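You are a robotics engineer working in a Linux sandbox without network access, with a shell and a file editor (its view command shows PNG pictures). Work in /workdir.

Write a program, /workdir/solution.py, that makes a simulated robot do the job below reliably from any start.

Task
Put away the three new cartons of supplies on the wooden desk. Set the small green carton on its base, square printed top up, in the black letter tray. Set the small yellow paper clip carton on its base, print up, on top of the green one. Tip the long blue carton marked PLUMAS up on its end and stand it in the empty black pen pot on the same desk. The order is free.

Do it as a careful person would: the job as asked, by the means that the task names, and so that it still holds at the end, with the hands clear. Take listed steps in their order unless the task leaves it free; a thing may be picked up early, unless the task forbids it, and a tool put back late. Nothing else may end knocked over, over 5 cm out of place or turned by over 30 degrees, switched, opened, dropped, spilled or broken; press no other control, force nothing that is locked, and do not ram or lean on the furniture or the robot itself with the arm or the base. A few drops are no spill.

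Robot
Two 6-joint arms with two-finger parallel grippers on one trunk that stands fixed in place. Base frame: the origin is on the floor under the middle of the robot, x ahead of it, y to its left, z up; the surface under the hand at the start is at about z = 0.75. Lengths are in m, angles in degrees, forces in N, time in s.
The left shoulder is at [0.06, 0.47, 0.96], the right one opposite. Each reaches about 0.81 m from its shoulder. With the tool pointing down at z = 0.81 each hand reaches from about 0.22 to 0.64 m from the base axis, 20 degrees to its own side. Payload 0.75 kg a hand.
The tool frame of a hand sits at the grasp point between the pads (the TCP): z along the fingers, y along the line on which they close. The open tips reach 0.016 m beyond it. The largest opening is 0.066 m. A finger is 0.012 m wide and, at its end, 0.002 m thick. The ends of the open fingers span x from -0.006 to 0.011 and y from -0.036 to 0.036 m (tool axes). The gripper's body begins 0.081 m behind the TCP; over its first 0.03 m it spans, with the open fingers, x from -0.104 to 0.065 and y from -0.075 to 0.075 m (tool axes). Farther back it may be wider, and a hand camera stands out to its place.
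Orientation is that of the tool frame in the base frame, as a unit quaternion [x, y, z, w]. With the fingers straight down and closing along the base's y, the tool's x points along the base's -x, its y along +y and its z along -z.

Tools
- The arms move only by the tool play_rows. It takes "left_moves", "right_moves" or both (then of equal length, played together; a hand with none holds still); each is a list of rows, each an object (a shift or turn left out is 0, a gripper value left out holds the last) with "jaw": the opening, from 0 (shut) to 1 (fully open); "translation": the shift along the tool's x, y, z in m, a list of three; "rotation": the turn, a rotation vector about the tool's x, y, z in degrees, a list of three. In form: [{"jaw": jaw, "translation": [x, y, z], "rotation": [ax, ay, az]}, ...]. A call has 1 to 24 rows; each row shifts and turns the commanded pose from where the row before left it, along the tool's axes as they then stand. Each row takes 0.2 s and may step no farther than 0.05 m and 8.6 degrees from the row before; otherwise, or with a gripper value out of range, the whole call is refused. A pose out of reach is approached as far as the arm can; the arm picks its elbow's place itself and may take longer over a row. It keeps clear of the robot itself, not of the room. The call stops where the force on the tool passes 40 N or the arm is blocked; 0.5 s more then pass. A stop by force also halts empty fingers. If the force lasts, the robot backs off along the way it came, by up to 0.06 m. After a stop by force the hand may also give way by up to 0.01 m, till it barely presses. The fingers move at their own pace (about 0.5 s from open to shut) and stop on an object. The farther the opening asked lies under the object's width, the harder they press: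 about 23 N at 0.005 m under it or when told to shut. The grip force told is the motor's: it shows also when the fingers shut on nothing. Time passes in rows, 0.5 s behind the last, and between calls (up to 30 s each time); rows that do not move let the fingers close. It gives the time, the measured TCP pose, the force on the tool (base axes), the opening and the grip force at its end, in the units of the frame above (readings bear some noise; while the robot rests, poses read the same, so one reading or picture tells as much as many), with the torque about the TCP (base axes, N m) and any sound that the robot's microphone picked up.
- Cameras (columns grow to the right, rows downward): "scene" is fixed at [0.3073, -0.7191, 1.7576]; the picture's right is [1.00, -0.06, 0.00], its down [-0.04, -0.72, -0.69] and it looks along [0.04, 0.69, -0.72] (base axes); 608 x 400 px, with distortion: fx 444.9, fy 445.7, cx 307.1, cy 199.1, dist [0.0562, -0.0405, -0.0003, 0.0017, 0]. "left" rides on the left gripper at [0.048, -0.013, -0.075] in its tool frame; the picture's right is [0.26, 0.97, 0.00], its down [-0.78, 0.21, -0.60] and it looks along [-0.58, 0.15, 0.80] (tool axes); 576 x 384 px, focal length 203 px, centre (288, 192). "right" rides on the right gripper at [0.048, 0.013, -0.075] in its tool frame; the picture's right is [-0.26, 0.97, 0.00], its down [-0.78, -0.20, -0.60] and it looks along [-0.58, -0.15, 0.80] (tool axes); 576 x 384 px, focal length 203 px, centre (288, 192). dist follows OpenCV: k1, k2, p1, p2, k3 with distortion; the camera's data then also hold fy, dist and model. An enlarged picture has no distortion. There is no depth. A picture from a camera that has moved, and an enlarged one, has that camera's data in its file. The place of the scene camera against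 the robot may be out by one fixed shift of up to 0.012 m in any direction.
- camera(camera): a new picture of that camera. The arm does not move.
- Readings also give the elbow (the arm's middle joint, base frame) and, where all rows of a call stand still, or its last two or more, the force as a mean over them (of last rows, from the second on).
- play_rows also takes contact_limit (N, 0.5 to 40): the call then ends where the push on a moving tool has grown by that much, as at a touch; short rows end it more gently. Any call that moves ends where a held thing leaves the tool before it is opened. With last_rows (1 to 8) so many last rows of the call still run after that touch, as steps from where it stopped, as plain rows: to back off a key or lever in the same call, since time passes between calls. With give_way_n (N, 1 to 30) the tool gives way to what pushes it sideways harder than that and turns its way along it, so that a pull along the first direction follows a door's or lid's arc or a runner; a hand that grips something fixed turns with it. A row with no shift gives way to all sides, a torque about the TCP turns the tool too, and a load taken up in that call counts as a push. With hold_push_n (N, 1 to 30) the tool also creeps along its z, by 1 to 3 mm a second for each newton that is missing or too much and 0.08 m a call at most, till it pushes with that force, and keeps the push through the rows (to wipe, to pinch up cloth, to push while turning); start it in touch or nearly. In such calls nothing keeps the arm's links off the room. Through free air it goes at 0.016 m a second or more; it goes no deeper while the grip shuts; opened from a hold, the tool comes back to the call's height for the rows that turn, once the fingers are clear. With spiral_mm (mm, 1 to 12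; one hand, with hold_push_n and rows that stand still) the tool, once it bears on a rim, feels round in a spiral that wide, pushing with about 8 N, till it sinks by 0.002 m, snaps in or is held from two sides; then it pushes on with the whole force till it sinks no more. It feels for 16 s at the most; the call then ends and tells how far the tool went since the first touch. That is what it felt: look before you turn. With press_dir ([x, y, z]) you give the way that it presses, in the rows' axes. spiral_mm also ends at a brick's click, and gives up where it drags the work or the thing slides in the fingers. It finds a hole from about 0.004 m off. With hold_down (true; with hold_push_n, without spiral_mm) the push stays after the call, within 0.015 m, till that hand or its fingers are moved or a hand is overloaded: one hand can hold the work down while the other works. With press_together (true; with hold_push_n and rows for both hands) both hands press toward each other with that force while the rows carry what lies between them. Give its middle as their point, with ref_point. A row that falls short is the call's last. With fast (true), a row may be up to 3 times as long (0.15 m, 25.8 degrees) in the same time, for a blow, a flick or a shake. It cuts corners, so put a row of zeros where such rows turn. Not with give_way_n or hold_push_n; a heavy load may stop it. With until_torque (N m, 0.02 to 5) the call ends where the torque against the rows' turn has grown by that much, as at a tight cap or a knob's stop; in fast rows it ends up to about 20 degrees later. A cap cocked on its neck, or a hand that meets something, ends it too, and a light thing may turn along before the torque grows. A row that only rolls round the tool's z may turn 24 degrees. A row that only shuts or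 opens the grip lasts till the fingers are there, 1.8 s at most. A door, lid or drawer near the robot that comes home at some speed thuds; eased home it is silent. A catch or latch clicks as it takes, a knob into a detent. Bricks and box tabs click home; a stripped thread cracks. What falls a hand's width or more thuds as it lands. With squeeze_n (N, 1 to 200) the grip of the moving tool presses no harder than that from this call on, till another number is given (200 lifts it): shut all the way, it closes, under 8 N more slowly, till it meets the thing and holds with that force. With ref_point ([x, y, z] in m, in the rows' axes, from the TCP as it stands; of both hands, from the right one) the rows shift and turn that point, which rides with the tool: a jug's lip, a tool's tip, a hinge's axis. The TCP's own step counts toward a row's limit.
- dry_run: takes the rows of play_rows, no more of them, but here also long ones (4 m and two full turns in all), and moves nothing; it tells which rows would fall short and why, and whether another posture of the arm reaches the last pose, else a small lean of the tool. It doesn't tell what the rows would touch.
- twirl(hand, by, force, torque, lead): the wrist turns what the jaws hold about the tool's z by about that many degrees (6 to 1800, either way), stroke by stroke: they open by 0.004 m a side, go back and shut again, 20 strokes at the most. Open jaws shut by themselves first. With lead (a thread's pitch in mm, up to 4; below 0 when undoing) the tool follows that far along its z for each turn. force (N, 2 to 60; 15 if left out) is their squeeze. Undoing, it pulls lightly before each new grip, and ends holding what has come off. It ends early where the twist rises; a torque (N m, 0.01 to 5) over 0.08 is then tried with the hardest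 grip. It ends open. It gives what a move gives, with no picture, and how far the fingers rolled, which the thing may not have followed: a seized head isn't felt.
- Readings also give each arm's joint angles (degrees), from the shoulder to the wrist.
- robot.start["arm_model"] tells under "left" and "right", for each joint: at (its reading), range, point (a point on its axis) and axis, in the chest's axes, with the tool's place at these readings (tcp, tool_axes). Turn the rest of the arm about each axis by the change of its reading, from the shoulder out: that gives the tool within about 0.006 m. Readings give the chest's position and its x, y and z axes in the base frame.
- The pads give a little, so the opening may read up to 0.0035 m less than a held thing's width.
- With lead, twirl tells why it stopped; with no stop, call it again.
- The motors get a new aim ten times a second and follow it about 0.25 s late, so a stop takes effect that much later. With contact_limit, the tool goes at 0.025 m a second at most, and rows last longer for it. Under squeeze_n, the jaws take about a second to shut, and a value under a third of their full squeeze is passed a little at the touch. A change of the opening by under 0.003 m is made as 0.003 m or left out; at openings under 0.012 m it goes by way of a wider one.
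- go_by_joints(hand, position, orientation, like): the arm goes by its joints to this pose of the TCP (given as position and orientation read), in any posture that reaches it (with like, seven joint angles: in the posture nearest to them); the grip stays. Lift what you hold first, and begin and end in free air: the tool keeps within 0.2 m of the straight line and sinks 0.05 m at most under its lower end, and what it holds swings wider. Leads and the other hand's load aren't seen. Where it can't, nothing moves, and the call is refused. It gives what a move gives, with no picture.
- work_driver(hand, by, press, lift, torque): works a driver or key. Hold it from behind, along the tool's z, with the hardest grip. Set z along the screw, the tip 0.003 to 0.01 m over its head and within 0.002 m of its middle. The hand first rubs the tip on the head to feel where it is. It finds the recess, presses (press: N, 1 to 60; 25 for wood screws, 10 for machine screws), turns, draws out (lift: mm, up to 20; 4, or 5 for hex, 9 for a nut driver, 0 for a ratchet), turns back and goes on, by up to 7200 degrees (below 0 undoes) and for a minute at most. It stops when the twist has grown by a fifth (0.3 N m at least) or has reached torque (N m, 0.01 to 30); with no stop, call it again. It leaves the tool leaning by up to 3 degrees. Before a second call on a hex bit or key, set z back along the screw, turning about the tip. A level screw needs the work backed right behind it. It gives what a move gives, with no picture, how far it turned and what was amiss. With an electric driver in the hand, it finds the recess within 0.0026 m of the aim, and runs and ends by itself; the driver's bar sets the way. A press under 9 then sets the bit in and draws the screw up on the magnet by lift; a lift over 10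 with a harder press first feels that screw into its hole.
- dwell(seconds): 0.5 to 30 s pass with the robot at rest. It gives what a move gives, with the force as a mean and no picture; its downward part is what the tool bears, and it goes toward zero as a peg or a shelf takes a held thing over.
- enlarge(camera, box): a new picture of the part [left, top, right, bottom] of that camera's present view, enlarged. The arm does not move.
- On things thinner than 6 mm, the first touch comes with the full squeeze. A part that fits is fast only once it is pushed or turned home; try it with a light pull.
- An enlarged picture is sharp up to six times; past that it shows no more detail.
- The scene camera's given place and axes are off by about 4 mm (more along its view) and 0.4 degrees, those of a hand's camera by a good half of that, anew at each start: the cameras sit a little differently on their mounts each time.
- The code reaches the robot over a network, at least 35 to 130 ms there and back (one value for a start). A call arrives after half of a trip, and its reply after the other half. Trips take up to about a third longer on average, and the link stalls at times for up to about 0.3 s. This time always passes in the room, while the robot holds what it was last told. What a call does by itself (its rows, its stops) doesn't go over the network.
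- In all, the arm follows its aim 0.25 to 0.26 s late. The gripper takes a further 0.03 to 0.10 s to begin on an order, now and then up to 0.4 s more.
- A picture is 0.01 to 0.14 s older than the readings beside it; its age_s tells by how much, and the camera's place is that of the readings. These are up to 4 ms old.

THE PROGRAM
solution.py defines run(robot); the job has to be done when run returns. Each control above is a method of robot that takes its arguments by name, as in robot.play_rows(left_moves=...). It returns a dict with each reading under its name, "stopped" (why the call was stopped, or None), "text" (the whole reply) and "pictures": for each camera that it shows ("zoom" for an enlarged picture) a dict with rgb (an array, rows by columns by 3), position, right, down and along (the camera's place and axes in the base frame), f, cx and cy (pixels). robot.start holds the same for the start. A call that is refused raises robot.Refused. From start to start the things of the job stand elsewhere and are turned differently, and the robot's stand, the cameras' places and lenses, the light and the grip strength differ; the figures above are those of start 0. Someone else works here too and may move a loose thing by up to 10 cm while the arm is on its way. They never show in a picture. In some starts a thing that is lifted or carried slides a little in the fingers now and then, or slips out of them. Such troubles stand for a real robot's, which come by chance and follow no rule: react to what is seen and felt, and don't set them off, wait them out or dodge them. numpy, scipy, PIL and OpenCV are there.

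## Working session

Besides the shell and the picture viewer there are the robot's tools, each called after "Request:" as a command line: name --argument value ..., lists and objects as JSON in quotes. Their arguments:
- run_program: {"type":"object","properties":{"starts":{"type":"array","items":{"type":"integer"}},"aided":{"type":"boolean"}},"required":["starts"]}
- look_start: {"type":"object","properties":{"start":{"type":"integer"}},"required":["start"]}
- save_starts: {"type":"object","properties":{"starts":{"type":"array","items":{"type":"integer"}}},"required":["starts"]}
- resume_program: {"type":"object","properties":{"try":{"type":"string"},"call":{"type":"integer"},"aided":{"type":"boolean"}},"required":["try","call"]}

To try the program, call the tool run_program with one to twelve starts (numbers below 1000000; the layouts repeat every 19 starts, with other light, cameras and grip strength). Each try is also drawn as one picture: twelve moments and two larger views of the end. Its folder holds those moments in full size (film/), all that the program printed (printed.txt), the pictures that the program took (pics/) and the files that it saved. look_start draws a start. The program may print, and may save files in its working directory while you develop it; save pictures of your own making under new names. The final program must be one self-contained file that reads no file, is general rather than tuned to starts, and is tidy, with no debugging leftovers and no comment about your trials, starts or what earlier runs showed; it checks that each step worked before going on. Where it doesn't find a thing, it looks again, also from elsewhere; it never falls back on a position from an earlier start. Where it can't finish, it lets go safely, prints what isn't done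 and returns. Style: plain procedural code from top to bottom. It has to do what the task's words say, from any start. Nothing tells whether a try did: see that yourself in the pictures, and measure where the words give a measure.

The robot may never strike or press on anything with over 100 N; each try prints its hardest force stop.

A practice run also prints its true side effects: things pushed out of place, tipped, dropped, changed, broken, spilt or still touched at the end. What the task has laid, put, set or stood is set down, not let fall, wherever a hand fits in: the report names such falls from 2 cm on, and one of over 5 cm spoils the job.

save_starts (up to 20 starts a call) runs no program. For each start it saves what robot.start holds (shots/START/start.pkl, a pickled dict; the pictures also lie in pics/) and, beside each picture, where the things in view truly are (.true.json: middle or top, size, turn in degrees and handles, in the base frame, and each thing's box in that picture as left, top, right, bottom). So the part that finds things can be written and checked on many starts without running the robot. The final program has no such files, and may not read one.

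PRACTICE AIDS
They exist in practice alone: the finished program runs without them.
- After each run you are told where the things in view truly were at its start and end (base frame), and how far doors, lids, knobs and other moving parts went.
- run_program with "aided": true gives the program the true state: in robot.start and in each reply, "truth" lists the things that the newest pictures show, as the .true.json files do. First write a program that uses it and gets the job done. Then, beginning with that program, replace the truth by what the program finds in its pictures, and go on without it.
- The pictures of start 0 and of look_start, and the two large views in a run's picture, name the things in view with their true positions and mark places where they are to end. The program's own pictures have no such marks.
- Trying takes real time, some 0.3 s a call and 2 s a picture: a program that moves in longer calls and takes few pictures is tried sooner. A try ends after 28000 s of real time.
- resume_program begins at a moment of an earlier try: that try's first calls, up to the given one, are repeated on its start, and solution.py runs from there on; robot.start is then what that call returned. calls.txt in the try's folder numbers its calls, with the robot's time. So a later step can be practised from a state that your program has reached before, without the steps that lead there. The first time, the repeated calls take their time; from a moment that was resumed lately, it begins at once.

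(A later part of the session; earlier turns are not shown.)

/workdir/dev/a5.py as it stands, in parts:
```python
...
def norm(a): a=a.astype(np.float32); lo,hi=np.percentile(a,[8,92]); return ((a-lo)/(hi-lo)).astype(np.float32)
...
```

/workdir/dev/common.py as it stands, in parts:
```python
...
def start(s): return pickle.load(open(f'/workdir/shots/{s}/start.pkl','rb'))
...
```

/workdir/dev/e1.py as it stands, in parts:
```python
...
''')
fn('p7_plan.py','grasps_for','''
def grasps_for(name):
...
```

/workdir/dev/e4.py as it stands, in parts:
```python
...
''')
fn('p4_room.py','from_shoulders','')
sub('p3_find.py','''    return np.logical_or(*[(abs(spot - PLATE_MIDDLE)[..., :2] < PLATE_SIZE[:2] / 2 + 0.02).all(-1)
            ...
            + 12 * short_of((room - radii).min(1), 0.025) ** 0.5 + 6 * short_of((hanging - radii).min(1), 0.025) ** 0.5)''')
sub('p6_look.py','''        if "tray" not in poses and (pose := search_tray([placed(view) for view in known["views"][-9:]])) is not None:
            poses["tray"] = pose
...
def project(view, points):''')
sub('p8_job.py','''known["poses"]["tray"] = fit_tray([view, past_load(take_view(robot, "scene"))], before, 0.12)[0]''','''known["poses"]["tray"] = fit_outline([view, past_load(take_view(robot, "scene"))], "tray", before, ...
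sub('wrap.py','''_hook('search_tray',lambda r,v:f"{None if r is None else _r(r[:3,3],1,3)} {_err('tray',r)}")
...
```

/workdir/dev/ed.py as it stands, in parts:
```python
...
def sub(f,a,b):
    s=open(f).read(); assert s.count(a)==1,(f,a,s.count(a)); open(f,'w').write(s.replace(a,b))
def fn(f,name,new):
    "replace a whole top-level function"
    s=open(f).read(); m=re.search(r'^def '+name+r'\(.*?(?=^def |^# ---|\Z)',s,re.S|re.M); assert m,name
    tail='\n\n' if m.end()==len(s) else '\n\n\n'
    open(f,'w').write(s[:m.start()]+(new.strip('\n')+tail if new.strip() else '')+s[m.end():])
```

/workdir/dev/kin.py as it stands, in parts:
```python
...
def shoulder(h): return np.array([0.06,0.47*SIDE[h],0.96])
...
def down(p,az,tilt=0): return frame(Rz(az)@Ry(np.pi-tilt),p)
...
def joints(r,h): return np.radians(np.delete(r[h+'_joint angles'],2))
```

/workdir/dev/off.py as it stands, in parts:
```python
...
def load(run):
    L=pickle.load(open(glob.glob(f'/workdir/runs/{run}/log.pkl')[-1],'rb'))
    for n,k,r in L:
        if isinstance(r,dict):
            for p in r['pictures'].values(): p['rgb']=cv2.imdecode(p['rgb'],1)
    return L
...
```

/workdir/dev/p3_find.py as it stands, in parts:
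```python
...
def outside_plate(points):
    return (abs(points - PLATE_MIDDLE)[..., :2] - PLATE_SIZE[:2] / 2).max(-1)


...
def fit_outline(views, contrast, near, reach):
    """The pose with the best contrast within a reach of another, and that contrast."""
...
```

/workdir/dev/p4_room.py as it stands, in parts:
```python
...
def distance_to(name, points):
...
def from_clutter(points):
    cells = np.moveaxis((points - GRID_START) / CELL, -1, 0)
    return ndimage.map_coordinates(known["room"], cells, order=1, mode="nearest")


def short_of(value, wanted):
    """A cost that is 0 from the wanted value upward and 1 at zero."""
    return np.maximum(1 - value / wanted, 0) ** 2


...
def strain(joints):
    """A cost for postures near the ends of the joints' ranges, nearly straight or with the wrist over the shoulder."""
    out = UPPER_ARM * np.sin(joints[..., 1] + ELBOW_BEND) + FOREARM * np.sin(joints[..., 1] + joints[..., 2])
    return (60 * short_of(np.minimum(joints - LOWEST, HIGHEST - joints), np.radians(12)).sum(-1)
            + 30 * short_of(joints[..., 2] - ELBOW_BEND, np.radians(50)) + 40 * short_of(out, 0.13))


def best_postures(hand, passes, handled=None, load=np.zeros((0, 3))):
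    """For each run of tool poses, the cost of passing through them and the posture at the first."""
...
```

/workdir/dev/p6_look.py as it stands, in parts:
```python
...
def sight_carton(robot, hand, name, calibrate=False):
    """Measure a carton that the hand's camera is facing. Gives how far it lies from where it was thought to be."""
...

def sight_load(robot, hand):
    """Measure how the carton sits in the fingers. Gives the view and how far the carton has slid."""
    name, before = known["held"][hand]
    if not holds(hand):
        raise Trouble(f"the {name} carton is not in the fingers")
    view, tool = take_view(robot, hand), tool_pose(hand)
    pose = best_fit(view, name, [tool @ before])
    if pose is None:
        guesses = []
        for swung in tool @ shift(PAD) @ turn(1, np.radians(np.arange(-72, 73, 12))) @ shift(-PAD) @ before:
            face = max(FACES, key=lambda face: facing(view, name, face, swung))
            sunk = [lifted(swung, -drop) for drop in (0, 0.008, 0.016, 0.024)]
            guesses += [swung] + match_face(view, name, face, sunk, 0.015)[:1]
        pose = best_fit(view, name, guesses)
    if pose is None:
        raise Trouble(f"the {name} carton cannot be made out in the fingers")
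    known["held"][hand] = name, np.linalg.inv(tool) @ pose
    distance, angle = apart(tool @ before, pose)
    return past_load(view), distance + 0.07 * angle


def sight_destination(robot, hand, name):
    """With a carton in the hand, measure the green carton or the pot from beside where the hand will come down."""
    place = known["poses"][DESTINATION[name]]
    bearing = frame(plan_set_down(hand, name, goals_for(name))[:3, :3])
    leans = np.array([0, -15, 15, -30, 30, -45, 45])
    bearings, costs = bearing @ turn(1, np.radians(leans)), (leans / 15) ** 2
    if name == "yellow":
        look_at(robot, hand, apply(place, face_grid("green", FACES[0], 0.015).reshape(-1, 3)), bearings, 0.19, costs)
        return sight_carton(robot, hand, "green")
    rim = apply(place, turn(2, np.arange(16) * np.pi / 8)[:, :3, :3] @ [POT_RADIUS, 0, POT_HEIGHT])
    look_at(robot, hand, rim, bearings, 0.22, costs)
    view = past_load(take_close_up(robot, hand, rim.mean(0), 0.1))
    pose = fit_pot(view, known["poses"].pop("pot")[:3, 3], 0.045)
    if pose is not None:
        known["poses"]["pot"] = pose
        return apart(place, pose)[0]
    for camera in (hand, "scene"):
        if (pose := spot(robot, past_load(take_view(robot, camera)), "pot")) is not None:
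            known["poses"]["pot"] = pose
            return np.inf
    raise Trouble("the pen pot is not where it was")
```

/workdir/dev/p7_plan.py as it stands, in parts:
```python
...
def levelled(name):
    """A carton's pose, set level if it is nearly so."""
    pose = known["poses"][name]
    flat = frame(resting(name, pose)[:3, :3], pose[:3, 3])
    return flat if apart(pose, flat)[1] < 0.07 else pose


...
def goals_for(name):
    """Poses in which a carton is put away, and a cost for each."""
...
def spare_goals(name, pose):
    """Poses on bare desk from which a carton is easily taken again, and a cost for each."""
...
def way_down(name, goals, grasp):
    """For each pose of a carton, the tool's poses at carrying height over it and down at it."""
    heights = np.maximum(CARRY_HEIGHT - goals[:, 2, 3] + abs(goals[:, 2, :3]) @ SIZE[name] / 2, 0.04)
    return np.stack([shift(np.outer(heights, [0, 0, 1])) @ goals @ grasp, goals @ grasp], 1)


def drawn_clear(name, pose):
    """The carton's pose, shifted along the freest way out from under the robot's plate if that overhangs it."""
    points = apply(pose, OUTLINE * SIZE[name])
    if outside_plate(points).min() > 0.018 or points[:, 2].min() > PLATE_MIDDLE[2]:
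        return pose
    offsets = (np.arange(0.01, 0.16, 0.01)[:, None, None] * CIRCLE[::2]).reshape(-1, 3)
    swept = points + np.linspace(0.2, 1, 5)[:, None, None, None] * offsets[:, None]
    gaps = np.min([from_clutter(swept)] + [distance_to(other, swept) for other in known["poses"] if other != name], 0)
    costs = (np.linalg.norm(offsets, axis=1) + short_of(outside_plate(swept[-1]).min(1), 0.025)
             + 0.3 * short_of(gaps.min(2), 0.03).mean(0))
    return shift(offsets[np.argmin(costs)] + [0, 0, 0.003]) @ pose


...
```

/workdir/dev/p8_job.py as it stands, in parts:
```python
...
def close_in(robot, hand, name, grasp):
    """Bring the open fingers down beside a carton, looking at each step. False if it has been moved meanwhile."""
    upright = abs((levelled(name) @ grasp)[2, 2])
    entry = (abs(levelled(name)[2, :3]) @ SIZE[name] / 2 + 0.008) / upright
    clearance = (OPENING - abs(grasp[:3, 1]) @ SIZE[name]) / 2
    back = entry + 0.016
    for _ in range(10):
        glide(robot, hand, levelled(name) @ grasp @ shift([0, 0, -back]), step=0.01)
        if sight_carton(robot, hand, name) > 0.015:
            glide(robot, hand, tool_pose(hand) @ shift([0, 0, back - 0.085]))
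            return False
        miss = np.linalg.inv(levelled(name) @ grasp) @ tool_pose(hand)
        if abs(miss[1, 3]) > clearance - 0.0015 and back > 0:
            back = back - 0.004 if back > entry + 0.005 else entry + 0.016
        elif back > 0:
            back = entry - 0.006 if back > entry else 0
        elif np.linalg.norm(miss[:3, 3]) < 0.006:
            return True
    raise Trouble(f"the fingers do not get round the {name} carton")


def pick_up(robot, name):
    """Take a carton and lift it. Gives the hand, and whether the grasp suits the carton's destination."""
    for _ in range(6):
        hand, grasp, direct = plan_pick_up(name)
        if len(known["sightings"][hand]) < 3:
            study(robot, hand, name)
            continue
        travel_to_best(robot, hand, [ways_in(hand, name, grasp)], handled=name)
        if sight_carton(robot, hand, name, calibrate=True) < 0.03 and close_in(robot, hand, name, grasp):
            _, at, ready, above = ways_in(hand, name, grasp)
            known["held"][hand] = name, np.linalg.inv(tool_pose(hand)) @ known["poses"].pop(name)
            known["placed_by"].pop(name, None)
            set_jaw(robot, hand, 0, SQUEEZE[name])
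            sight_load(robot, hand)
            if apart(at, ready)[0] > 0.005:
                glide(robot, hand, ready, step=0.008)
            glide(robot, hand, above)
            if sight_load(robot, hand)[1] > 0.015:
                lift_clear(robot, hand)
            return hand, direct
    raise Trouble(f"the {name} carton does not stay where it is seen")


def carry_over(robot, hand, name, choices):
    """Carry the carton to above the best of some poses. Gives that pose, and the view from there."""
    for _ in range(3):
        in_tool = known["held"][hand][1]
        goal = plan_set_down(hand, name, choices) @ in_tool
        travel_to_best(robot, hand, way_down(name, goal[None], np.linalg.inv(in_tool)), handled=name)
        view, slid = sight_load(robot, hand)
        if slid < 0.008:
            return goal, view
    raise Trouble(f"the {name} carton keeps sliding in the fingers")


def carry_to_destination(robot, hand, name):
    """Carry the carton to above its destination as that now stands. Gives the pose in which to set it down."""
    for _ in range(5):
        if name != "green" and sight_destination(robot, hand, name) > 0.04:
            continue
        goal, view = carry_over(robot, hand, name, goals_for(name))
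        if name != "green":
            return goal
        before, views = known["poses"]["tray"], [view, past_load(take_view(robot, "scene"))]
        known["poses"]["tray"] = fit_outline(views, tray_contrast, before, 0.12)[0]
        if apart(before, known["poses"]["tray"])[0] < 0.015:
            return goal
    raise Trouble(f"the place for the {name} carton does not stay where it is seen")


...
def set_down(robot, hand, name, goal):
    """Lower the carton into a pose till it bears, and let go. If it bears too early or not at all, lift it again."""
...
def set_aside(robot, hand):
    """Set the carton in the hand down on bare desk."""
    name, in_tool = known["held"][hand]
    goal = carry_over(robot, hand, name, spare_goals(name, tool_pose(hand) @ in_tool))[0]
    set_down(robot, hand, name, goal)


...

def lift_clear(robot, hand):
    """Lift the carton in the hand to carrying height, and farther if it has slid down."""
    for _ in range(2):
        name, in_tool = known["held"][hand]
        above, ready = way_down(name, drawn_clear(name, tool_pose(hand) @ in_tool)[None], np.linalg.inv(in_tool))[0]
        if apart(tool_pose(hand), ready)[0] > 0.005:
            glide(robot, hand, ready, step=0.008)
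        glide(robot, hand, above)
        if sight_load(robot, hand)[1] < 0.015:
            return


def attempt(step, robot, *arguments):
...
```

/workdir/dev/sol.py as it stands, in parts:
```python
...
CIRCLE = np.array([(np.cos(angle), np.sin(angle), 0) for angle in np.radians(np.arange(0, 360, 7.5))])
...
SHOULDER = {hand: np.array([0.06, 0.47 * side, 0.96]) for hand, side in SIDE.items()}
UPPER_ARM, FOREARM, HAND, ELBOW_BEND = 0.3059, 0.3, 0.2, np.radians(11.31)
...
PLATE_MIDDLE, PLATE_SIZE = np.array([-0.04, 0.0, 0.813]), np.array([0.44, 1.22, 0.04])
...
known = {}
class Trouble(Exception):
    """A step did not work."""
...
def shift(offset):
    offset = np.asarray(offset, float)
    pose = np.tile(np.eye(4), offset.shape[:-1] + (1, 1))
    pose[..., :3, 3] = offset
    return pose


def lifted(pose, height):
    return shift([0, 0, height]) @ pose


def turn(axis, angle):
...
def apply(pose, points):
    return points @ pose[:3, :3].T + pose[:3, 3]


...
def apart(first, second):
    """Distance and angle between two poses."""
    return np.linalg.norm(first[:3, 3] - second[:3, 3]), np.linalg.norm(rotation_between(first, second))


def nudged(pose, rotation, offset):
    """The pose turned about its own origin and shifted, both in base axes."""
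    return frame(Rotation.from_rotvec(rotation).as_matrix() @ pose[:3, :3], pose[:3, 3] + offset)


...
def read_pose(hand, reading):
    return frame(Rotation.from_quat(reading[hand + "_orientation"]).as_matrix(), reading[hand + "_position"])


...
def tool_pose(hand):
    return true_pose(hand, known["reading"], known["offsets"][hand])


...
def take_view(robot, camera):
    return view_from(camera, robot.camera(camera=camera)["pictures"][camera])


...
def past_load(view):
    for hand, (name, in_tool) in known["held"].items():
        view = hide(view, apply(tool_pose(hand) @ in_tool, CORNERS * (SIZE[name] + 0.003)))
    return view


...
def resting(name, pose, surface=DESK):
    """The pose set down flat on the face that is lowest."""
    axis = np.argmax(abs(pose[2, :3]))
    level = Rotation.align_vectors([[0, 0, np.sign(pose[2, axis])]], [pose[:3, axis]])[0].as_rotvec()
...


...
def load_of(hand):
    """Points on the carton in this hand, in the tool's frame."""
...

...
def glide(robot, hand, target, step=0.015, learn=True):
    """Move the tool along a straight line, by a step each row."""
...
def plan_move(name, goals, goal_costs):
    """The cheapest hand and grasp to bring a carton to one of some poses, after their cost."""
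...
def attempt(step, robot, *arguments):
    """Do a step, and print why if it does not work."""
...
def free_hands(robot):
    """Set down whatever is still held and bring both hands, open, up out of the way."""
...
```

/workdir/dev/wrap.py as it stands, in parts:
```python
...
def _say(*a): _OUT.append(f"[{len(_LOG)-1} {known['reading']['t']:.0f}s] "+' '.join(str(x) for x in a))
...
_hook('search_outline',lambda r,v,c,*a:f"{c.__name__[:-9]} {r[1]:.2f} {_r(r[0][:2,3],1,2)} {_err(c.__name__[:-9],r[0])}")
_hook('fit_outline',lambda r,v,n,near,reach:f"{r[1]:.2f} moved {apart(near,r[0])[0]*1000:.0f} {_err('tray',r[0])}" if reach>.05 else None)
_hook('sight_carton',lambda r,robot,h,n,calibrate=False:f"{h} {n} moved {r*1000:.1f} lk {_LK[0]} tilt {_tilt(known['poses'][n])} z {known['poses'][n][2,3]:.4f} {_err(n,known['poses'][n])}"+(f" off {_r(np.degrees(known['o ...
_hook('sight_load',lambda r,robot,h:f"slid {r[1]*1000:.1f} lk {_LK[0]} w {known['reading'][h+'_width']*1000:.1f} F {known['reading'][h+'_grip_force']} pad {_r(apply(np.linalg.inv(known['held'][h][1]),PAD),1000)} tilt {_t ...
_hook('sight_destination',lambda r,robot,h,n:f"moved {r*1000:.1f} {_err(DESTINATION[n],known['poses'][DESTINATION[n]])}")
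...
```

```bash
cd /workdir/dev && python3 audit.py '012*'; python3 clear.py '012*'; grep -B9 -A14 STOP ../runs/012_start39/trace.txt | cut -c1-150 | sed 's/\.0,/,/g;s/, /,/g'
```

```text
012_start31 15:clipboard [-173,104,60] t0 | 115:print computer [-2,0,0] t0 | 116:print computer [-2,-2,0] t0 | 117:print computer cord [1,-8,2] t0
012_start32 31:G [36,-36,0] t0
012_start33 107:STOP [0.598,0.373,0.762] t0 | 131:STOP [0.575,0.396,0.762] t0
012_start34 30:G [-12,-16,0] t0 | 31:G [-13,-19,0] t0 | 32:G [-10,-14,0] t0 | 90:rel Y [-1,2,2] t2
012_start35 31:G [-27,-48,0] t0 | 71:grip Y [2,1,0] t0
012_start37 36:G [-5,-45,0] t0 | 37:G [-1,-7,0] t0
012_start39 50:STOP [0.708,-0.375,0.896] t1 | 143:grip B [2,-1,0] t0
012_start40 61:Y [-76,-35,0] t0 | 123:rel B [2,1,0] t-1
012_start31 pot -7@115b6 tray 9@67b8 mon -15@116b15
012_start32 pot 20@125b11 tray 10@57b8
012_start33 pot 5@171b3 tray 9@85b9
012_start34 pot 18@129b0 tray 20@77b4
012_start35 pot 13@124b2 tray 24@59b9
012_start37 pot 5@134b2 tray 28@65b19
012_start39 pot 17@158b0 tray 12@64b12
012_start40 pot 23@120b0 tray 19@54b17
[40 64s] sight_load slid 1.4 lk 0.96 w 58.6 F 13.1 pad [-0.3,-0.3,-7.3] tilt 0.4 err [2,1,0.0] yaw 0.8 
[41 66s] glide miss(tool) [1.2,0.8,1.2] dz -1.6 ang 0.5 F [-0,1,-12.0] 
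[42 66s] sight_load slid 0.2 lk 0.96 w 58.6 F 12.8 pad [-0.2,-0.3,-7.3] tilt 0.8 err [1,-1,2.0] yaw 0.8 
[44 73s] travel right [11,43,58,8,56,-19.0] miss [-0.1,0.5,-0.2,0.2,0.1,-0.2] at [0.67,-0.33,0.9] 
[45 73s] sight_load slid 0.3 lk 0.96 w 58.6 F 12.5 pad [-0.3,-0.3,-7.3] tilt 0.5 err [0,-6,1.0] yaw 0.1 
[46 73s] fit_outline 0.55 moved 86 err [96,-10,-32.0] yaw -0.5 
[47 76s] travel right [4,55,35,10,68,-26.0] miss [0.1,-0.1,0.4,0.1,-0.1,-0.2] at [0.71,-0.39,0.9] 
[48 76s] sight_load slid 0.0 lk 0.96 w 58.6 F 12.8 pad [-0.3,-0.3,-7.3] tilt 0.1 err [-1,-7,1.0] yaw 0.7 
[49 76s] fit_outline 0.57 moved 86 err [10,-6,-32.0] yaw -0.5 
[50 76s] STOP play_rows stopped in row 4 (right hand): the force on the tool passed its limit at 40 N (the readings are from after the stop); the comm
[51 79s] travel TROUBLE the right arm was stopped: stopped in row 4 (right hand): the force on the tool passed its limit at 40 N (the readings are fro
[52 80s] glide miss(tool) [-0,-0.6,-2.9] dz 2.7 ang 0.2 F [-33,-1,-6.0] 
[53 80s] sight_load slid 0.0 lk 0.96 w 58.6 F 13.3 pad [-0.3,-0.3,-7.3] tilt 0.8 err [-0,-7,2.0] yaw 0.2 
[56 88s] travel right [16,22,95,25,71,-113.0] miss [0.1,0.4,0,-0.5,-0.1,-0.2] at [0.44,-0.28,0.9] 
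[57 88s] sight_load slid 0.3 lk 0.96 w 58.6 F 13.1 pad [-0.3,-0.4,-7.3] tilt 0.3 err [1,-3,2.0] yaw 0.3 
[58 91s] glide miss(tool) [1.3,4.2,6.0] dz -6.0 ang 1.4 F [5,2,4.0] 
[59 91s] sight_load slid 0.3 lk 0.96 w 58.6 F 12.8 pad [-0.3,-0.3,-7.3] tilt 1.5 err [1,-2,1.0] yaw 0.2 
[60 93s] glide miss(tool) [-0.4,3,3.4] dz -3.0 ang 0.8 F [1,0,7.0] 
[61 94s] glide miss(tool) [-0.6,-0.8,0.5] dz -0.2 ang 0.2 F [-15,-5,8.0] 
[62 95s] glide miss(tool) [-1.7,-1.2,-1.5] dz 2.1 ang 0.5 F [11,3,14.0] 
[62 95s] lower_till_touch True at 0.1 
[64 98s] glide miss(tool) [1.9,-0.1,2.9] dz -3.4 ang 0.6 F [-3,1,-10.0] 
[66 106s] travel right [5,-37,106,0,90,-0.0] miss [-0.2,0.2,0.2,-0.1,0.2,0.0] at [0.28,-0.45,1.16] 
[66 106s] plan_move green cost 10.8 right z [0.41,0,-0.91] x [0.91,0,0.41] 
```

```bash
cd /workdir/dev && grep -E 'search_outline|plan_move blue' ../runs/012_start31/trace.txt; sed -n '/plan_move blue/,$p' ../runs/012_start31/trace.txt | grep -E 'travel|^\[11[4-7]' | cut -c1-150 | sed 's/\.0,/,/g;s/, /,/g'; cat clear.py; python3 - <<'E'
from off import *
L=load('012_start31')
for i in (113,115,116): print(i,read_pose('left',L[i][2])[:3])
E
```

```text
[14 23s] search_outline monitor 0.18 [0.17, 0.49]  
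[20 30s] search_outline monitor 0.36 [-0.31, 0.8] err [-2.0, -74.0, -181.0] yaw 106.0 
[25 38s] search_outline tray 1.89 [0.73, 0.29] err [-3.0, 11.0, -32.0] yaw -0.5 
[29 38s] search_outline monitor 0.36 [-0.31, 0.8] err [-2.0, -74.0, -181.0] yaw 106.0 
[36 56s] search_outline monitor 0.41 [-0.32, 0.83] err [-12.0, -51.0, -181.0] yaw 100.0 
[103 161s] plan_move blue cost 21.7 left z [0.14, 0.0, -0.99] x [0.99, 0.0, 0.14] 
[105 169s] travel left [-96,2,134,3,52,11.0] miss [0.3,0,-0.1,0.1,-0.1,-0.3] at [0.05,0.7,0.86] 
[114 176s] sight_load slid 2.0 lk 0.97 w 53.3 F 18.2 pad [-41.6,0.2,-0.4] tilt 0.6 err [3,5,-2.0] yaw 0.6 
[115 180s] glide miss(tool) [1.6,-8.3,3.1] dz -2.9 ang 1.7 F [20,-14,9.0] 
[116 183s] glide miss(tool) [-0.8,-1.6,4.8] dz -4.9 ang 0.4 F [5,4,-15.0] 
[117 183s] sight_load slid 1.4 lk 0.97 w 53.3 F 17.8 pad [-41.7,0.1,-0.4] tilt 0.7 err [1,3,-2.0] yaw 0.3 
[119 189s] travel left [-57,-31,149,-3,26,6.0] miss [0.2,0.2,-0.2,-0,0.3,0.3] at [0.21,0.69,0.95] 
[122 195s] travel left [-55,-10,155,62,-60,-31.0] miss [0,0.1,0,-0.4,-0.3,0.2] at [0.11,0.79,1.0] 
[138 219s] travel left [-5,-39,108,5,89,-9.0] miss [-0.1,-0.5,0.4,0.3,-0.6,-0.2] at [0.28,0.45,1.16] 
[140 226s] travel left [14,42,60,1,78,-2.0] miss [0.2,0.5,-0,-0.3,0.2,0.4] at [0.59,0.32,0.88] 
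[143 234s] travel left [-5,-39,108,5,89,-9.0] miss [-0.3,0.1,0.1,0.3,-0.2,-0.4] at [0.28,0.45,1.16] 
from off import *
import sys
for d in sorted(glob.glob(f'/workdir/runs/{sys.argv[1]}/log.pkl')):
    L=pickle.load(open(d,'rb')); st=L[0][2]; ch=np.array(st['chest axes']).T; known['stand']=frame(ch,st['chest position']-ch@[0,0,.96]); T={}
    for n,k,r in L:
        if isinstance(r,dict):
            for t in r.get('truth') or []: T.setdefault(t['name'],t)
    T={**C.truth(int(d.split('start')[1].split('/')[0])%19),**T}
    N=tpose(T['notepad']); ob={'phone':(N@shift([.257,.046,.04]),np.array([.2,.19,.09])),'pot':(shift(T['pen pot']['centre']),None),'tray':(shift([0,0,.0325])@tpose(T['letter tray']),TRAY)}
    if 'print computer' in T: ob['mon']=(tpose(T['print computer'])@shift([0,-.01,.046]),np.array([.45,.04,.27]))
    if 'computer mouse' in T: ob['mouse']=(tpose(T['computer mouse']),np.array([.055,.1,.034]))
    best={}; prev=st
    for i,(n,k,r) in enumerate(L):
        if n not in('play_rows','go_by_joints') or isinstance(r,str): continue
        for h in SIDE:
            a,b=read_joints(h,prev),read_joints(h,r)
            if abs(a-b).max()<.02: continue
            B=arm_balls(h,np.linspace(a,b,25))[0]
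            for m,(P,s) in ob.items():
                if m=='pot': g=post_distance(B,P[:3,3],.04,.848)
                elif m=='tray': g=np.hypot((abs((B-P[:3,3])@P[:3,:2])-s[:2]/2).max(-1),np.maximum(B[...,2]-.815,0))
                else: g=box_distance(B,P,s)
                g=g-BALL_RADII; best[m]=min(best.get(m,(9,)),(g.min(),i,int(g.min(0).argmin())))
        prev=r
    print(d.split('/')[3],' '.join(f'{m} {v[0]*1000:.0f}@{v[1]}b{v[2]}' for m,v in best.items() if v[0]<float(sys.argv[2] if len(sys.argv)>2 else .03)))
113 [[ 0.333 -0.94   0.075  0.06 ]
 [-0.926 -0.341 -0.164  0.693]
 [ 0.18  -0.014 -0.984  0.756]]
115 [[ 0.35  -0.932  0.088 -0.057]
 [-0.918 -0.361 -0.167  0.772]
 [ 0.187 -0.022 -0.982  0.754]]
116 [[ 0.316 -0.945  0.085 -0.064]
 [-0.931 -0.326 -0.161  0.769]
 [ 0.18  -0.029 -0.983  0.874]]
```

```bash
cd /workdir/dev && python3 - <<'E'
from off import *
R=[]
for d in sorted(glob.glob('/workdir/runs/01*/log.pkl')):
    for n,k,r in pickle.load(open(d,'rb')):
        if n=='play_rows' and isinstance(r,dict) and not r['stopped']:
            h='left' if 'left_moves' in k else 'right'; R.append((r[h+'_joint angles'][3],abs(r[h+'_joint angles'][5]),np.linalg.norm(r[h+'_contact_force'])))
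R=np.array(R)
for a in range(30,160,10):
    m=(R[:,0]>=a)&(R[:,0]<a+10)
    if m.any(): print(a,m.sum(),np.quantile(R[m,2],[.5,.9,1]).round())
E
```

```text
30 2 [35. 39. 39.]
40 5 [27. 29. 29.]
50 188 [18. 27. 32.]
60 326 [11. 24. 31.]
70 180 [14. 22. 25.]
80 208 [15. 20. 26.]
90 341 [13. 17. 22.]
100 404 [12. 15. 19.]
110 327 [11. 15. 26.]
120 172 [ 8. 15. 16.]
130 99 [ 8. 14. 16.]
140 28 [ 9. 12. 15.]
150 14 [10. 13. 23.]
```

```bash
cd /workdir/dev && python3 - <<'E'
from ed import *
sub('p4_room.py','30 * short_of(joints[..., 2] - ELBOW_BEND, np.radians(50))','150 * short_of(joints[..., 2] - ELBOW_BEND, np.radians(48))')
fn('p7_plan.py','drawn_clear','''
def plan_way_out(hand):
    """The tool's pose that best draws the carton in the hand out from under the robot's plate."""
    tool, offsets = lifted(tool_pose(hand), 0.003), np.arange(0.005, 0.15, 0.015)[:, None, None] * CIRCLE[::3]
    ways = np.array([[nudged(tool, [0, 0, share * angle], share * offset) for share in (0.25, 0.5, 0.75, 1)]
                     for angle in np.radians(range(-80, 81, 20)) for offset in offsets.reshape(-1, 3)])
    swept = load_of(hand) @ ways[..., :3, :3].swapaxes(2, 3) + ways[..., None, :3, 3]
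    gaps = np.min([from_clutter(swept)] + [distance_to(name, swept) for name in known["poses"]], 0)
    costs = (best_postures(hand, ways)[0] + 100 * np.linalg.norm(swept[:, -1] - swept[:, 0], axis=2).mean(1)
             + 150 * short_of(outside_plate(swept[:, -1]).min(1), 0.025) + 30 * short_of(gaps.min(2), 0.025).mean(1))
    return ways[np.argmin(costs), -1]
''')
fn('p7_plan.py','ways_in','''
def lifted_off(hand, name, pose):
    """A carton's pose at carrying height, a little nearer to the shoulder."""
    return shift((SHOULDER[hand] - pose[:3, 3]) * [0.035, 0.035, 0]) @ way_down(name, pose[None], np.eye(4))[0, 0]


def ways_in(hand, name, grasps):
    """For each grasp, the tool's poses in front of a carton, at it and lifted with it."""
    pose = levelled(name)
    return np.stack([pose @ grasps @ shift([0, 0, -0.085]), pose @ grasps, lifted_off(hand, name, pose) @ grasps], -3)
''')
sub('p8_job.py','            _, at, ready, above = ways_in(hand, name, grasp)\n','')
sub('p8_job.py','''            if apart(at, ready)[0] > 0.005:
                glide(robot, hand, ready, step=0.008)
            glide(robot, hand, above)
            if sight_load(robot, hand)[1] > 0.015:
                lift_clear(robot, hand)
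''','''            lift_clear(robot, hand)
''')
fn('p8_job.py','lift_clear','''
def lift_clear(robot, hand):
    """Lift the carton in the hand to carrying height, and farther if it has slid down."""
    points = apply(tool_pose(hand), load_of(hand))
    if outside_plate(points).min() < 0.018 and points[:, 2].min() < PLATE_MIDDLE[2]:
        glide(robot, hand, plan_way_out(hand), step=0.008)
    for _ in range(2):
        name, in_tool = known["held"][hand]
        glide(robot, hand, lifted_off(hand, name, tool_pose(hand) @ in_tool) @ np.linalg.inv(in_tool))
        if sight_load(robot, hand)[1] < 0.015:
            return
''')
sub('p7_plan.py','''    """A carton's pose at carrying height, a little nearer to the shoulder."""
    return shift((SHOULDER[hand] - pose[:3, 3]) * [0.035, 0.035, 0]) @ way_down(name, pose[None], np.eye(4))[0, 0]''',
'''    """A carton's pose at carrying height and, unless it is on its end, a little nearer to the shoulder."""
    nearer = (SHOULDER[hand] - pose[:3, 3]) * [0.035, 0.035, 0] * (abs(pose[2, 0]) < 0.9)
    return shift(nearer) @ way_down(name, pose[None], np.eye(4))[0, 0]''')
sub('p6_look.py','def sight_destination(','''def sight_tray(robot, hand):
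    """Check the tray's place from above it. Gives how far it lies from where it was thought to be."""
    before, views = known["poses"]["tray"], [past_load(take_view(robot, camera)) for camera in (hand, "scene")]
    (kept, kept_score), (moved, moved_score) = (fit_outline(views, tray_contrast, before, reach) for reach in (0, 0.12))
    known["poses"]["tray"] = moved if moved_score > kept_score + 0.25 else kept
    return apart(before, known["poses"]["tray"])[0]


def sight_destination(''')
fn('p8_job.py','carry_to_destination','''
def carry_to_destination(robot, hand, name):
    """Carry the carton to above its destination as that now stands. Gives the pose in which to set it down."""
    for _ in range(5):
        if name != "green" and sight_destination(robot, hand, name) > 0.04:
            continue
        goal = carry_over(robot, hand, name, goals_for(name))
        if name != "green" or sight_tray(robot, hand) < 0.025:
            return goal
    raise Trouble(f"the place for the {name} carton does not stay where it is seen")
''')
sub('p8_job.py','Gives that pose, and the view from there.','Gives that pose.')
sub('p8_job.py','''        view, slid = sight_load(robot, hand)
        if slid < 0.008:
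            return goal, view
''','''        if sight_load(robot, hand) < 0.008:
            return goal
''')
sub('p8_job.py','sight_load(robot, hand)[1]','sight_load(robot, hand)')
sub('p8_job.py','''    goal = carry_over(robot, hand, name, spare_goals(name, tool_pose(hand) @ in_tool))[0]
    set_down(robot, hand, name, goal)''','''    set_down(robot, hand, name, carry_over(robot, hand, name, spare_goals(name, tool_pose(hand) @ in_tool)))''')
sub('p8_job.py','''            sight_carton(robot, hand, name)
            break
''','''            sight_carton(robot, hand, name)
            if name == "green":
                sight_tray(robot, hand)
            break
''')
sub('p6_look.py','Gives the view and how far the carton has slid.','Gives how far it has slid.')
sub('p6_look.py','return past_load(view), distance + 0.07 * angle','return distance + 0.07 * angle')
sub('wrap.py','slid {r[1]*1000:.1f}','slid {r*1000:.1f}')
sub('wrap.py','if reach>.05 else None','if reach>.05 or reach==0 else None')
E
python3 build.py wrap.py; python3 t2.py | cut -c1-130 | awk '{print $1,$5,$0}' | cut -c1-0 >/dev/null; python3 t2.py | grep -oE '[gyb] [lr] +[0-9.]+' | tr -s ' ' | paste -sd' ' ; cat probe5.py
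```

```text
g r 2.0 y r 3.4 b l 3.6 g r 4.2 y r 4.1 b l 15.8 g r 3.7 y r 1.9 b l 4.0 g r 1.2 y r 1.7 b l 4.5 g r 4.8 y r 1.9 b l 4.5 g r 2.8 y r 1.7 b l 4.6 g r 4.1 y r 2.1 b l 4.7 g r 2.0 y r 2.0 b l 4.2 g l 3.1 y l 2.2 b l 4.0 g r 1.8 y r 5.7 b l 7.7 g r 2.0 y r 1.7 b l 5.4 g r 2.5 y r 2.4 b l 3.8 g l 4.4 y l 1.0 b l 6.2 g r 3.2 y r 1.7 b l 5.7 g r 4.0 y r 2.4 b l 4.4 g r 1.8 y r 1.7 b l 4.6 g r 1.8 y r 2.1 b l 4.4 g l 10.2 y l 2.3 b l 3.7 g r 5.7 y r 2.4 b l 5.6


def run(robot):
    global SQUEEZE
    begin(robot); look_around(robot, [*SIZE, "tray", "pot"]); out=[]
    for name,hand,sq in (("green","right",200),("yellow","right",18),("blue","left",200)):
        other="left" if hand=="right" else "right"
        if not known["sightings"][hand]: study(robot,hand,name)
        else: look_at_carton(robot,hand,name); sight_carton(robot,hand,name)
        P=levelled(name)
        for kind in (0,1,2):
            if name=="green" and kind==2: continue
            c=[]
            for f in FACES:
                if f[3]!=kind: continue
                for el in (0.6,0.9):
                    d=-P[:3,:3]@f[0]-[0,0,el]; d/=np.linalg.norm(d); r=P[:3,:3]@f[1]
                    for roll in np.radians(np.arange(0,360,20)):
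                        c.append([frame(np.c_[r,np.cross(d,r),d],apply(P,f[0]*SIZE[name]/2)-d*.2)@turn(2,roll)@turn(0,-0.4)@np.linalg.inv(known["mount"][hand])])
            travel_to_best(robot,hand,c); out.append((name,kind,P,take_close_up(robot,hand,P[:3,3],SIZE[name][0]*.6+.015)))
        SQUEEZE=sq
        pick_up(robot,name); print(name,known["reading"][hand+"_grip_force"],known["reading"][hand+"_width"])
        G=np.linalg.inv(known["held"][hand][1]); s=SIDE[hand]
        travel_to_best(robot,hand,[[shift([.33,.16*s,1.05])@turn(0,-s*np.pi/2)@turn(2,a)@G] for a in np.arange(0,6.2,.3)])
        Q=tool_pose(hand)@known["held"][hand][1]; d=Q[:3,2]; r=Q[:3,0]
        travel_to_best(robot,other,[[frame(np.c_[r,np.cross(d,r),d],Q[:3,3]-d*.24)@turn(2,roll)@turn(0,-0.4)@np.linalg.inv(known["mount"][other])] for roll in np.arange(0,6.2,.3)])
        out.append((name,3,Q,take_close_up(robot,other,Q[:3,3],SIZE[name][0]*.6+.04)))
        go_to_lookout(robot,other,*LOOKOUTS[2])
        _pickle.dump([(a,b,c,{k:v[k] for k in ('rgb','eye','f','cx','cy','open','camera')}) for a,b,c,v in out],open('faces.pkl','wb'))
        set_down(robot,hand,name,carry_to_destination(robot,hand,name)); free_hands(robot)cut: invalid decreasing range
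Try 'cut --help' for more information.
```

```bash
cd /workdir/dev && cat > probe6.py <<'E'


_survey=survey
def survey(robot):
    global spare_goals, plan_pick_up
    _survey(robot)
    k=int(abs(robot.start['left_position'][0])*1e4)%2
    sg,pp=spare_goals,plan_pick_up
    for name,n in (("green",1+k),("yellow",2-k),("blue",2*k)):
        for j in range(n):
            def spare_goals(name,pose):
                g,c=sg(name,pose); return np.array([resting(name,p@turn(1,(j+1)*np.pi/2)) for p in g[:72]]),c[:72]
            plan_pick_up=lambda name:(*plan_move(name,*spare_goals(name,known['poses'][name]))[1:],False)
            attempt(move_carton,robot,name); free_hands(robot); attempt(look_around,robot,[name])
            print('setup',name,j,known['poses'][name][2,:3].round(2) if name in known['poses'] else None)
        known['poses'].pop(name,None)
    spare_goals,plan_pick_up=sg,pp; known['shifted'].clear(); _say('SETUP DONE'); print('setup done')
E
python3 build.py wrap.py probe6.py; python3 - <<'E'
import common as C
print([(s,int(abs(C.start(s)['left_position'][0])*1e4)%2) for s in range(19)])
E
```

```text
[(0, 1), (1, 0), (2, 1), (3, 1), (4, 0), (5, 1), (6, 0), (7, 0), (8, 1), (9, 0), (10, 0), (11, 1), (12, 0), (13, 1), (14, 1), (15, 0), (16, 1), (17, 0), (18, 0)]
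```

Request:
run_program --starts '[0,7,12,16]' --aided true

```text
start 0: the program ran to its end; ended at 644 s after 437 calls; force stops 0; side effects: none; picture: runs/013_start0/film.png
truly, at the start (base frame, m): eyelet box middle [0.231, -0.086, 0.77], turned 67.0 degrees; letter tray middle [0.649, -0.272, 0.782], turned -13.0 degrees; paper clip box middle [0.356, -0.248, 0.763], turned -1.0 degrees; pen box middle [0.379, 0.376, 0.762], turned 9.0 degrees; pen pot middle [0.652, 0.409, 0.799], turned 12.0 degrees; notepad middle [0.34, 0.132, 0.754], turned -13.0 degrees; desk phone zero key middle [0.55, 0.094, 0.788], slid to -0.0 (shut 0.0, open 0.002); desk phone nine key middle [0.565, 0.07, 0.794], slid to -0.0 (shut 0.0, open 0.002); handset middle [0.607, 0.182, 0.816], turned -103.0 degrees; desk phone middle [0.599, 0.119, 0.793], turned -103.0 degrees; computer mouse middle [0.338, 0.483, 0.769], turned -101.0 degrees
truly, at the end (base frame, m): eyelet box middle [0.625, -0.307, 0.774], turned 46.0 degrees; letter tray middle [0.649, -0.272, 0.783], turned -13.0 degrees; paper clip box middle [0.624, -0.308, 0.807], turned 64.0 degrees; pen box middle [0.648, 0.41, 0.831], turned 61.0 degrees; pen pot middle [0.653, 0.409, 0.799], turned 12.0 degrees; computer mouse middle [0.338, 0.483, 0.769], turned -101.0 degrees
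truly, parts that move: desk phone zero key slides from 0 (shut) to 2 (open) mm: -0 at the start, -0 to -0 on the way, -0 at the end; desk phone nine key slides from 0 (shut) to 2 (open) mm: -0 at the start, -0 to -0 on the way, -0 at the end; print computer print key slides from 0 (shut) to 3 (open) mm: -0 at the start, -0 to -0 on the way, -0 at the end
Trouble: the right arm was stopped: stopped in row 17 (right hand): the held thing left the tool; the commanded pose is now the measured one.
setup green 0 [ 0. -0.  1.]
Trouble: the green carton cannot be set down there as it is held.
Trouble: the green carton cannot be set down there as it is held.
Trouble: the green carton cannot be set down there as it is held.
Trouble: the right arm was stopped: stopped in row 1 (right hand): the held thing left the tool; the commanded pose is now the measured one.
setup green 1 [-0. -0.  1.]
setup yellow 0 [-1.   -0.   -0.01]
setup blue 0 [-1.    0.   -0.01]
Trouble: the blue carton is not where it was.
setup blue 1 [ 0. -0. -1.]
setup done
Trouble: the fingers do not get round the green carton.
Trouble: the fingers do not get round the green carton.
Trouble: the fingers do not get round the green carton.
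Trouble: the fingers do not get round the green carton.

start 7: the program ran to its end; ended at 811 s after 479 calls; force stops 2, the hardest at 45 N; side effects: clips tipped; clips on the floor; clips was dropped, not set down; picture: runs/013_start7/film.png
truly, at the start (base frame, m): eyelet box middle [0.337, -0.124, 0.77], turned -157.0 degrees; letter tray middle [0.656, -0.307, 0.782], turned -121.0 degrees; paper clip box middle [0.36, -0.215, 0.763], turned 72.0 degrees; pen box middle [0.39, 0.39, 0.762], turned 159.0 degrees; pen pot middle [0.769, 0.37, 0.799], turned 9.0 degrees; notepad middle [0.35, 0.149, 0.754], turned -6.0 degrees; desk phone zero key middle [0.564, 0.136, 0.788], slid to -0.0 (shut 0.0, open 0.002); desk phone nine key middle [0.581, 0.115, 0.794], slid to -0.0 (shut 0.0, open 0.002); handset middle [0.61, 0.231, 0.816], turned -96.0 degrees
truly, at the end (base frame, m): eyelet box middle [0.665, -0.303, 0.774], turned -18.0 degrees; letter tray middle [0.656, -0.307, 0.783], turned -121.0 degrees; paper clip box middle [0.276, -0.613, 0.013], turned 174.0 degrees; pen box middle [0.768, 0.371, 0.831], turned -144.0 degrees; pen pot middle [0.769, 0.37, 0.799], turned 9.0 degrees; computer mouse middle [0.306, 0.497, 0.769], turned -94.0 degrees
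truly, parts that move: desk phone zero key slides from 0 (shut) to 2 (open) mm: -0 at the start, -0 to -0 on the way, -0 at the end; desk phone nine key slides from 0 (shut) to 2 (open) mm: -0 at the start, -0 to -0 on the way, -0 at the end; print computer print key slides from 0 (shut) to 3 (open) mm: -0 at the start, -0 to -0 on the way, -0 at the end
setup green 0 [-1.   -0.01 -0.02]
Trouble: the yellow carton cannot be made out in the fingers.
Trouble: the yellow carton cannot be made out in the fingers.
Trouble: the yellow carton cannot be made out in the fingers.
Trouble: the yellow carton cannot be made out in the fingers.
Trouble: the right arm was stopped: stopped in row 5 (right hand): the force on the tool passed its limit at 40 N (the readings are from after the stop); the commanded pose is now the measured one.
setup yellow 0 [-1. -0.  0.]
Trouble: the yellow carton does not stay where it is seen.
setup yellow 1 [-1. -0. -0.]
setup done
Trouble: the right arm was stopped: stopped in row 16 (right hand): the force on the tool passed its limit at 45 N (the readings are from after the stop); the commanded pose is now the measured one.
Trouble: the green carton is not where it was.
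Trouble: not found by any camera: yellow.
Trouble: not found by any camera: yellow.
Trouble: not found by any camera: yellow.
Not done: the yellow carton is not put away.

start 12: the program ran to its end; ended at 913 s after 498 calls; force stops 3, the hardest at 40 N; side effects: clips tipped; eyelets tipped; picture: runs/013_start12/film.png
truly, at the start (base frame, m): eyelet box middle [0.299, 0.117, 0.77], turned 129.0 degrees; letter tray middle [0.728, 0.275, 0.782], turned 68.0 degrees; paper clip box middle [0.489, 0.023, 0.763], turned 92.0 degrees; pen box middle [0.073, 0.639, 0.762], turned -71.0 degrees; pen pot middle [0.108, 0.793, 0.799], turned -58.0 degrees; handset middle [0.301, 0.588, 0.816], turned -49.0 degrees; desk phone zero key middle [0.338, 0.49, 0.788], slid to -0.0 (shut 0.0, open 0.002); notepad middle [0.182, 0.343, 0.754], turned 41.0 degrees; desk phone nine key middle [0.366, 0.487, 0.794], slid to -0.0 (shut 0.0, open 0.002); desk phone middle [0.347, 0.544, 0.793], turned -49.0 degrees
truly, at the end (base frame, m): eyelet box middle [0.409, 0.209, 0.778], turned 38.0 degrees; letter tray middle [0.728, 0.275, 0.782], turned 68.0 degrees; paper clip box middle [0.397, 0.205, 0.82], turned -57.0 degrees; pen box middle [0.109, 0.793, 0.831], turned 148.0 degrees; pen pot middle [0.108, 0.793, 0.799], turned -58.0 degrees; handset middle [0.301, 0.588, 0.816], turned -49.0 degrees; desk phone nine key middle [0.366, 0.487, 0.794], slid to -0.0 (shut 0.0, open 0.002); desk phone zero key middle [0.338, 0.49, 0.788], slid to -0.0 (shut 0.0, open 0.002); desk phone middle [0.347, 0.544, 0.793], turned -49.0 degrees; notepad middle [0.182, 0.343, 0.754], turned 41.0 degrees
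truly, parts that move: desk phone zero key slides from 0 (shut) to 2 (open) mm: -0 at the start, -0 to -0 on the way, -0 at the end; desk phone nine key slides from 0 (shut) to 2 (open) mm: -0 at the start, -0 to -0 on the way, -0 at the end; top desk pedestal drawer slides from 0 (shut) to 405 (open) mm: 0 at the start, 0 to 0 on the way, 0 at the end
setup green 0 [-1.  0. -0.]
Trouble: the yellow carton cannot be set down there as it is held.
Trouble: the right arm was stopped: stopped in row 2 (right hand): the force on the tool passed its limit at 40 N (the readings are from after the stop); the commanded pose is now the measured one.
setup yellow 0 [-0.  0. -1.]
Trouble: the left arm was stopped: stopped in row 12 (left hand): the force on the tool passed its limit at 40 N (the readings are from after the stop); the commanded pose is now the measured one.
Trouble: the left arm was stopped: stopped in row 12 (left hand): the force on the tool passed its limit at 40 N (the readings are from after the stop); the commanded pose is now the measured one.
setup yellow 1 [-0.02  0.03 -1.  ]
setup done
Trouble: not found by any camera: green.
Trouble: not found by any camera: green.
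Trouble: not found by any camera: green.
Trouble: not found by any camera: green.
Trouble: not found by any camera: green.
Trouble: not found by any camera: green.
Not done: the green carton is not put away.
Not done: the yellow carton is not put away.

start 16: the program ran to its end; ended at 1156 s after 905 calls; force stops 4, the hardest at 40 N; side effects: none; picture: runs/013_start16/film.png
truly, at the start (base frame, m): eyelet box middle [0.272, -0.145, 0.77], turned -133.0 degrees; letter tray middle [0.64, -0.332, 0.782], turned 101.0 degrees; paper clip box middle [0.374, -0.381, 0.763], turned -30.0 degrees; pen box middle [0.504, 0.423, 0.762], turned -54.0 degrees; pen pot middle [0.763, 0.29, 0.799], turned 133.0 degrees; notepad middle [0.334, 0.094, 0.754], turned -15.0 degrees; desk phone zero key middle [0.543, 0.049, 0.788], slid to -0.0 (shut 0.0, open 0.002); desk phone nine key middle [0.557, 0.025, 0.794], slid to -0.0 (shut 0.0, open 0.002); handset middle [0.603, 0.136, 0.816], turned -105.0 degrees; desk phone middle [0.593, 0.073, 0.793], turned -105.0 degrees
truly, at the end (base frame, m): eyelet box middle [0.629, -0.341, 0.774], turned 32.0 degrees; letter tray middle [0.633, -0.318, 0.782], turned 99.0 degrees; paper clip box middle [0.63, -0.343, 0.807], turned -179.0 degrees; pen box middle [0.759, 0.289, 0.831], turned 169.0 degrees; pen pot middle [0.763, 0.29, 0.799], turned 133.0 degrees; computer mouse middle [0.343, 0.444, 0.769], turned -103.0 degrees
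truly, parts that move: desk phone zero key slides from 0 (shut) to 2 (open) mm: -0 at the start, -0 to -0 on the way, -0 at the end; desk phone nine key slides from 0 (shut) to 2 (open) mm: -0 at the start, -0 to -0 on the way, -0 at the end; print computer print key slides from 0 (shut) to 3 (open) mm: -0 at the start, -0 to -0 on the way, -0 at the end; print computer power switch turns from 0 (shut) to 50 (open) degrees: -0 at the start, -0 to -0 on the way, -0 at the end
setup green 0 [-1.   -0.    0.01]
Trouble: the green carton does not stay where it is seen.
setup green 1 [-1.  0. -0.]
Trouble: the right arm was stopped: stopped in row 12 (right hand): the force on the tool passed its limit at 40 N (the readings are from after the stop); the commanded pose is now the measured one.
Trouble: the right arm was stopped: stopped in row 2 (right hand): the force on the tool passed its limit at 40 N (the readings are from after the stop); the commanded pose is now the measured one.
setup yellow 0 [-1.    0.01 -0.03]
setup blue 0 [-1.    0.01 -0.  ]
Trouble: the left arm was stopped: stopped in row 9 (left hand): the force on the tool passed its limit at 40 N (the readings are from after the stop); the commanded pose is now the measured one.
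setup blue 1 [-1.   -0.01 -0.03]
setup done
Trouble: the green carton does not stand as it should.
Trouble: the right arm was stopped: stopped in row 8 (right hand): the force on the tool passed its limit at 40 N (the readings are from after the stop); the commanded pose is now the measured one.
Trouble: the right arm was stopped: stopped in row 10 (right hand): the held thing left the tool; the commanded pose is now the measured one.
Trouble: the yellow carton does not stand as it should.
Trouble: the yellow carton does not stay where it is seen.
Trouble: the yellow carton does not stay where it is seen.
Trouble: the yellow carton does not stay where it is seen.
Trouble: the yellow carton does not stay where it is seen.
Trouble: the yellow carton does not stay where it is seen.
Trouble: the yellow carton does not stay where it is seen.
Trouble: the yellow carton does not stay where it is seen.
Trouble: the yellow carton does not stay where it is seen.
Trouble: the yellow carton does not stay where it is seen.
Trouble: the yellow carton does not stay where it is seen.
Trouble: the yellow carton does not stay where it is seen.
Trouble: the yellow carton does not stay where it is seen.
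Not done: the yellow carton is not put away.
```

```bash
cd /workdir/dev; cat > g.sh <<'E'
#!/bin/bash
# g.sh RUN from to [pattern]
awk -v a=$2 -v b=$3 '{i=substr($1,2)+0} i>=a&&i<=b' /workdir/runs/$1/trace.txt | grep -E "${4:-.}" | grep -v map_room | sed 's/\.0,/,/g;s/\.0\]/]/g;s/, /,/g;s/ [0-9]*s\]/]/;s/sight_//;s/miss(tool) //;s/ miss \[[^]]*\]//;s/ off \[.*//' | cut -c1-125
E
chmod +x g.sh; for s in 0 7 12 16; do echo $s $(grep -E 'TROUBLE|SETUP' ../runs/013_start$s/trace.txt | awk '{print substr($1,2)":"$3}' | uniq | head -24); done; ./g.sh 013_start0 40 100 'travel|load|STOP|plan'
```

```text
0 52:travel 84:glide 84:lower_till_touch 173:sight_carton 183:SETUP
7 75:sight_load 77:sight_load 79:sight_load 81:sight_load 122:glide 122:lower_till_touch 166:SETUP 227:travel 237:sight_carton 332:put_away 426:put_away 477:put_away
12 116:glide 116:lower_till_touch 148:glide 154:glide 170:SETUP 216:put_away 265:put_away 353:put_away 400:put_away 448:put_away 496:put_away
16 157:glide 178:glide 178:lower_till_touch 230:glide 236:SETUP 332:glide 332:lower_till_touch 400:glide
[47] load slid 3.0 lk 0.98 w 58.6 F 13.2 pad [0.8,1.2,-7.6] tilt 1.0 err [8,0,0] yaw -0.2 
[49] load slid 29.4 lk 0.98 w 58.6 F 11.8 pad [0.7,1.3,21.1] tilt 1.6 err [7,0,0] yaw -0.7 
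[51] load slid 0.1 lk 0.98 w 58.6 F 11.4 pad [0.7,1.3,21.1] tilt 1.4 err [6,0,0] yaw -0.9 
[52] STOP play_rows stopped in row 17 (right hand): the held thing left the tool; the commanded pose is now the measured one
[52] travel TROUBLE the right arm was stopped: stopped in row 17 (right hand): the held thing left the tool; the commanded po
[53] travel left [5,-37,106,0,90,-0] at [0.28,0.45,1.16] 
[58] travel right [5,-37,106,0,90,-0] at [0.28,-0.45,1.16] 
[59] travel left [5,-37,106,0,90,-0] at [0.28,0.45,1.16] 
[60] travel right [5,-37,106,0,90,-0] at [0.28,-0.45,1.16] 
[64] plan_move green cost 205.9 right z [0,-0.83,-0.56] x [0,0.56,-0.83] 
[66] travel right [62,26,129,33,-34,-16] at [0.33,-0.08,0.82] 
[77] load slid 2.5 lk 0.94 w 58.6 F 13.3 pad [0.2,0.1,-6] tilt 5.7 err [11,4,-2] yaw 0.7 
[79] load slid 4.5 lk 0.93 w 58.6 F 12.5 pad [0.7,0.3,-7.1] tilt 5.7 err [10,5,1] yaw -0.0 
[81] load slid 0.4 lk 0.94 w 58.6 F 12.6 pad [0.7,0.4,-7.2] tilt 5.1 err [9,5,2] yaw 0.7 
[83] load slid 3.5 lk 0.94 w 59.5 F 0.8 pad [0.6,-0.2,-7.1] tilt 5.9 err [8,5,3] yaw 0.3 
[84] STOP play_rows stopped in row 1 (right hand): the held thing left the tool; the commanded pose is now the measured one
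[88] travel right [5,-37,106,0,90,-0] at [0.28,-0.45,1.16] 
[89] travel left [5,-37,106,0,90,-0] at [0.28,0.45,1.16] 
[90] travel right [5,-37,106,0,90,-0] at [0.28,-0.45,1.16] 
[94] travel left [45,-29,99,0,101,-0] at [0.21,0.31,1.16] 
[95] travel right [45,-29,99,0,101,-0] at [0.22,-0.32,1.16] 
[99] plan_move yellow cost 15.3 right z [0.41,0,-0.91] x [0.91,0,0.41] 
```

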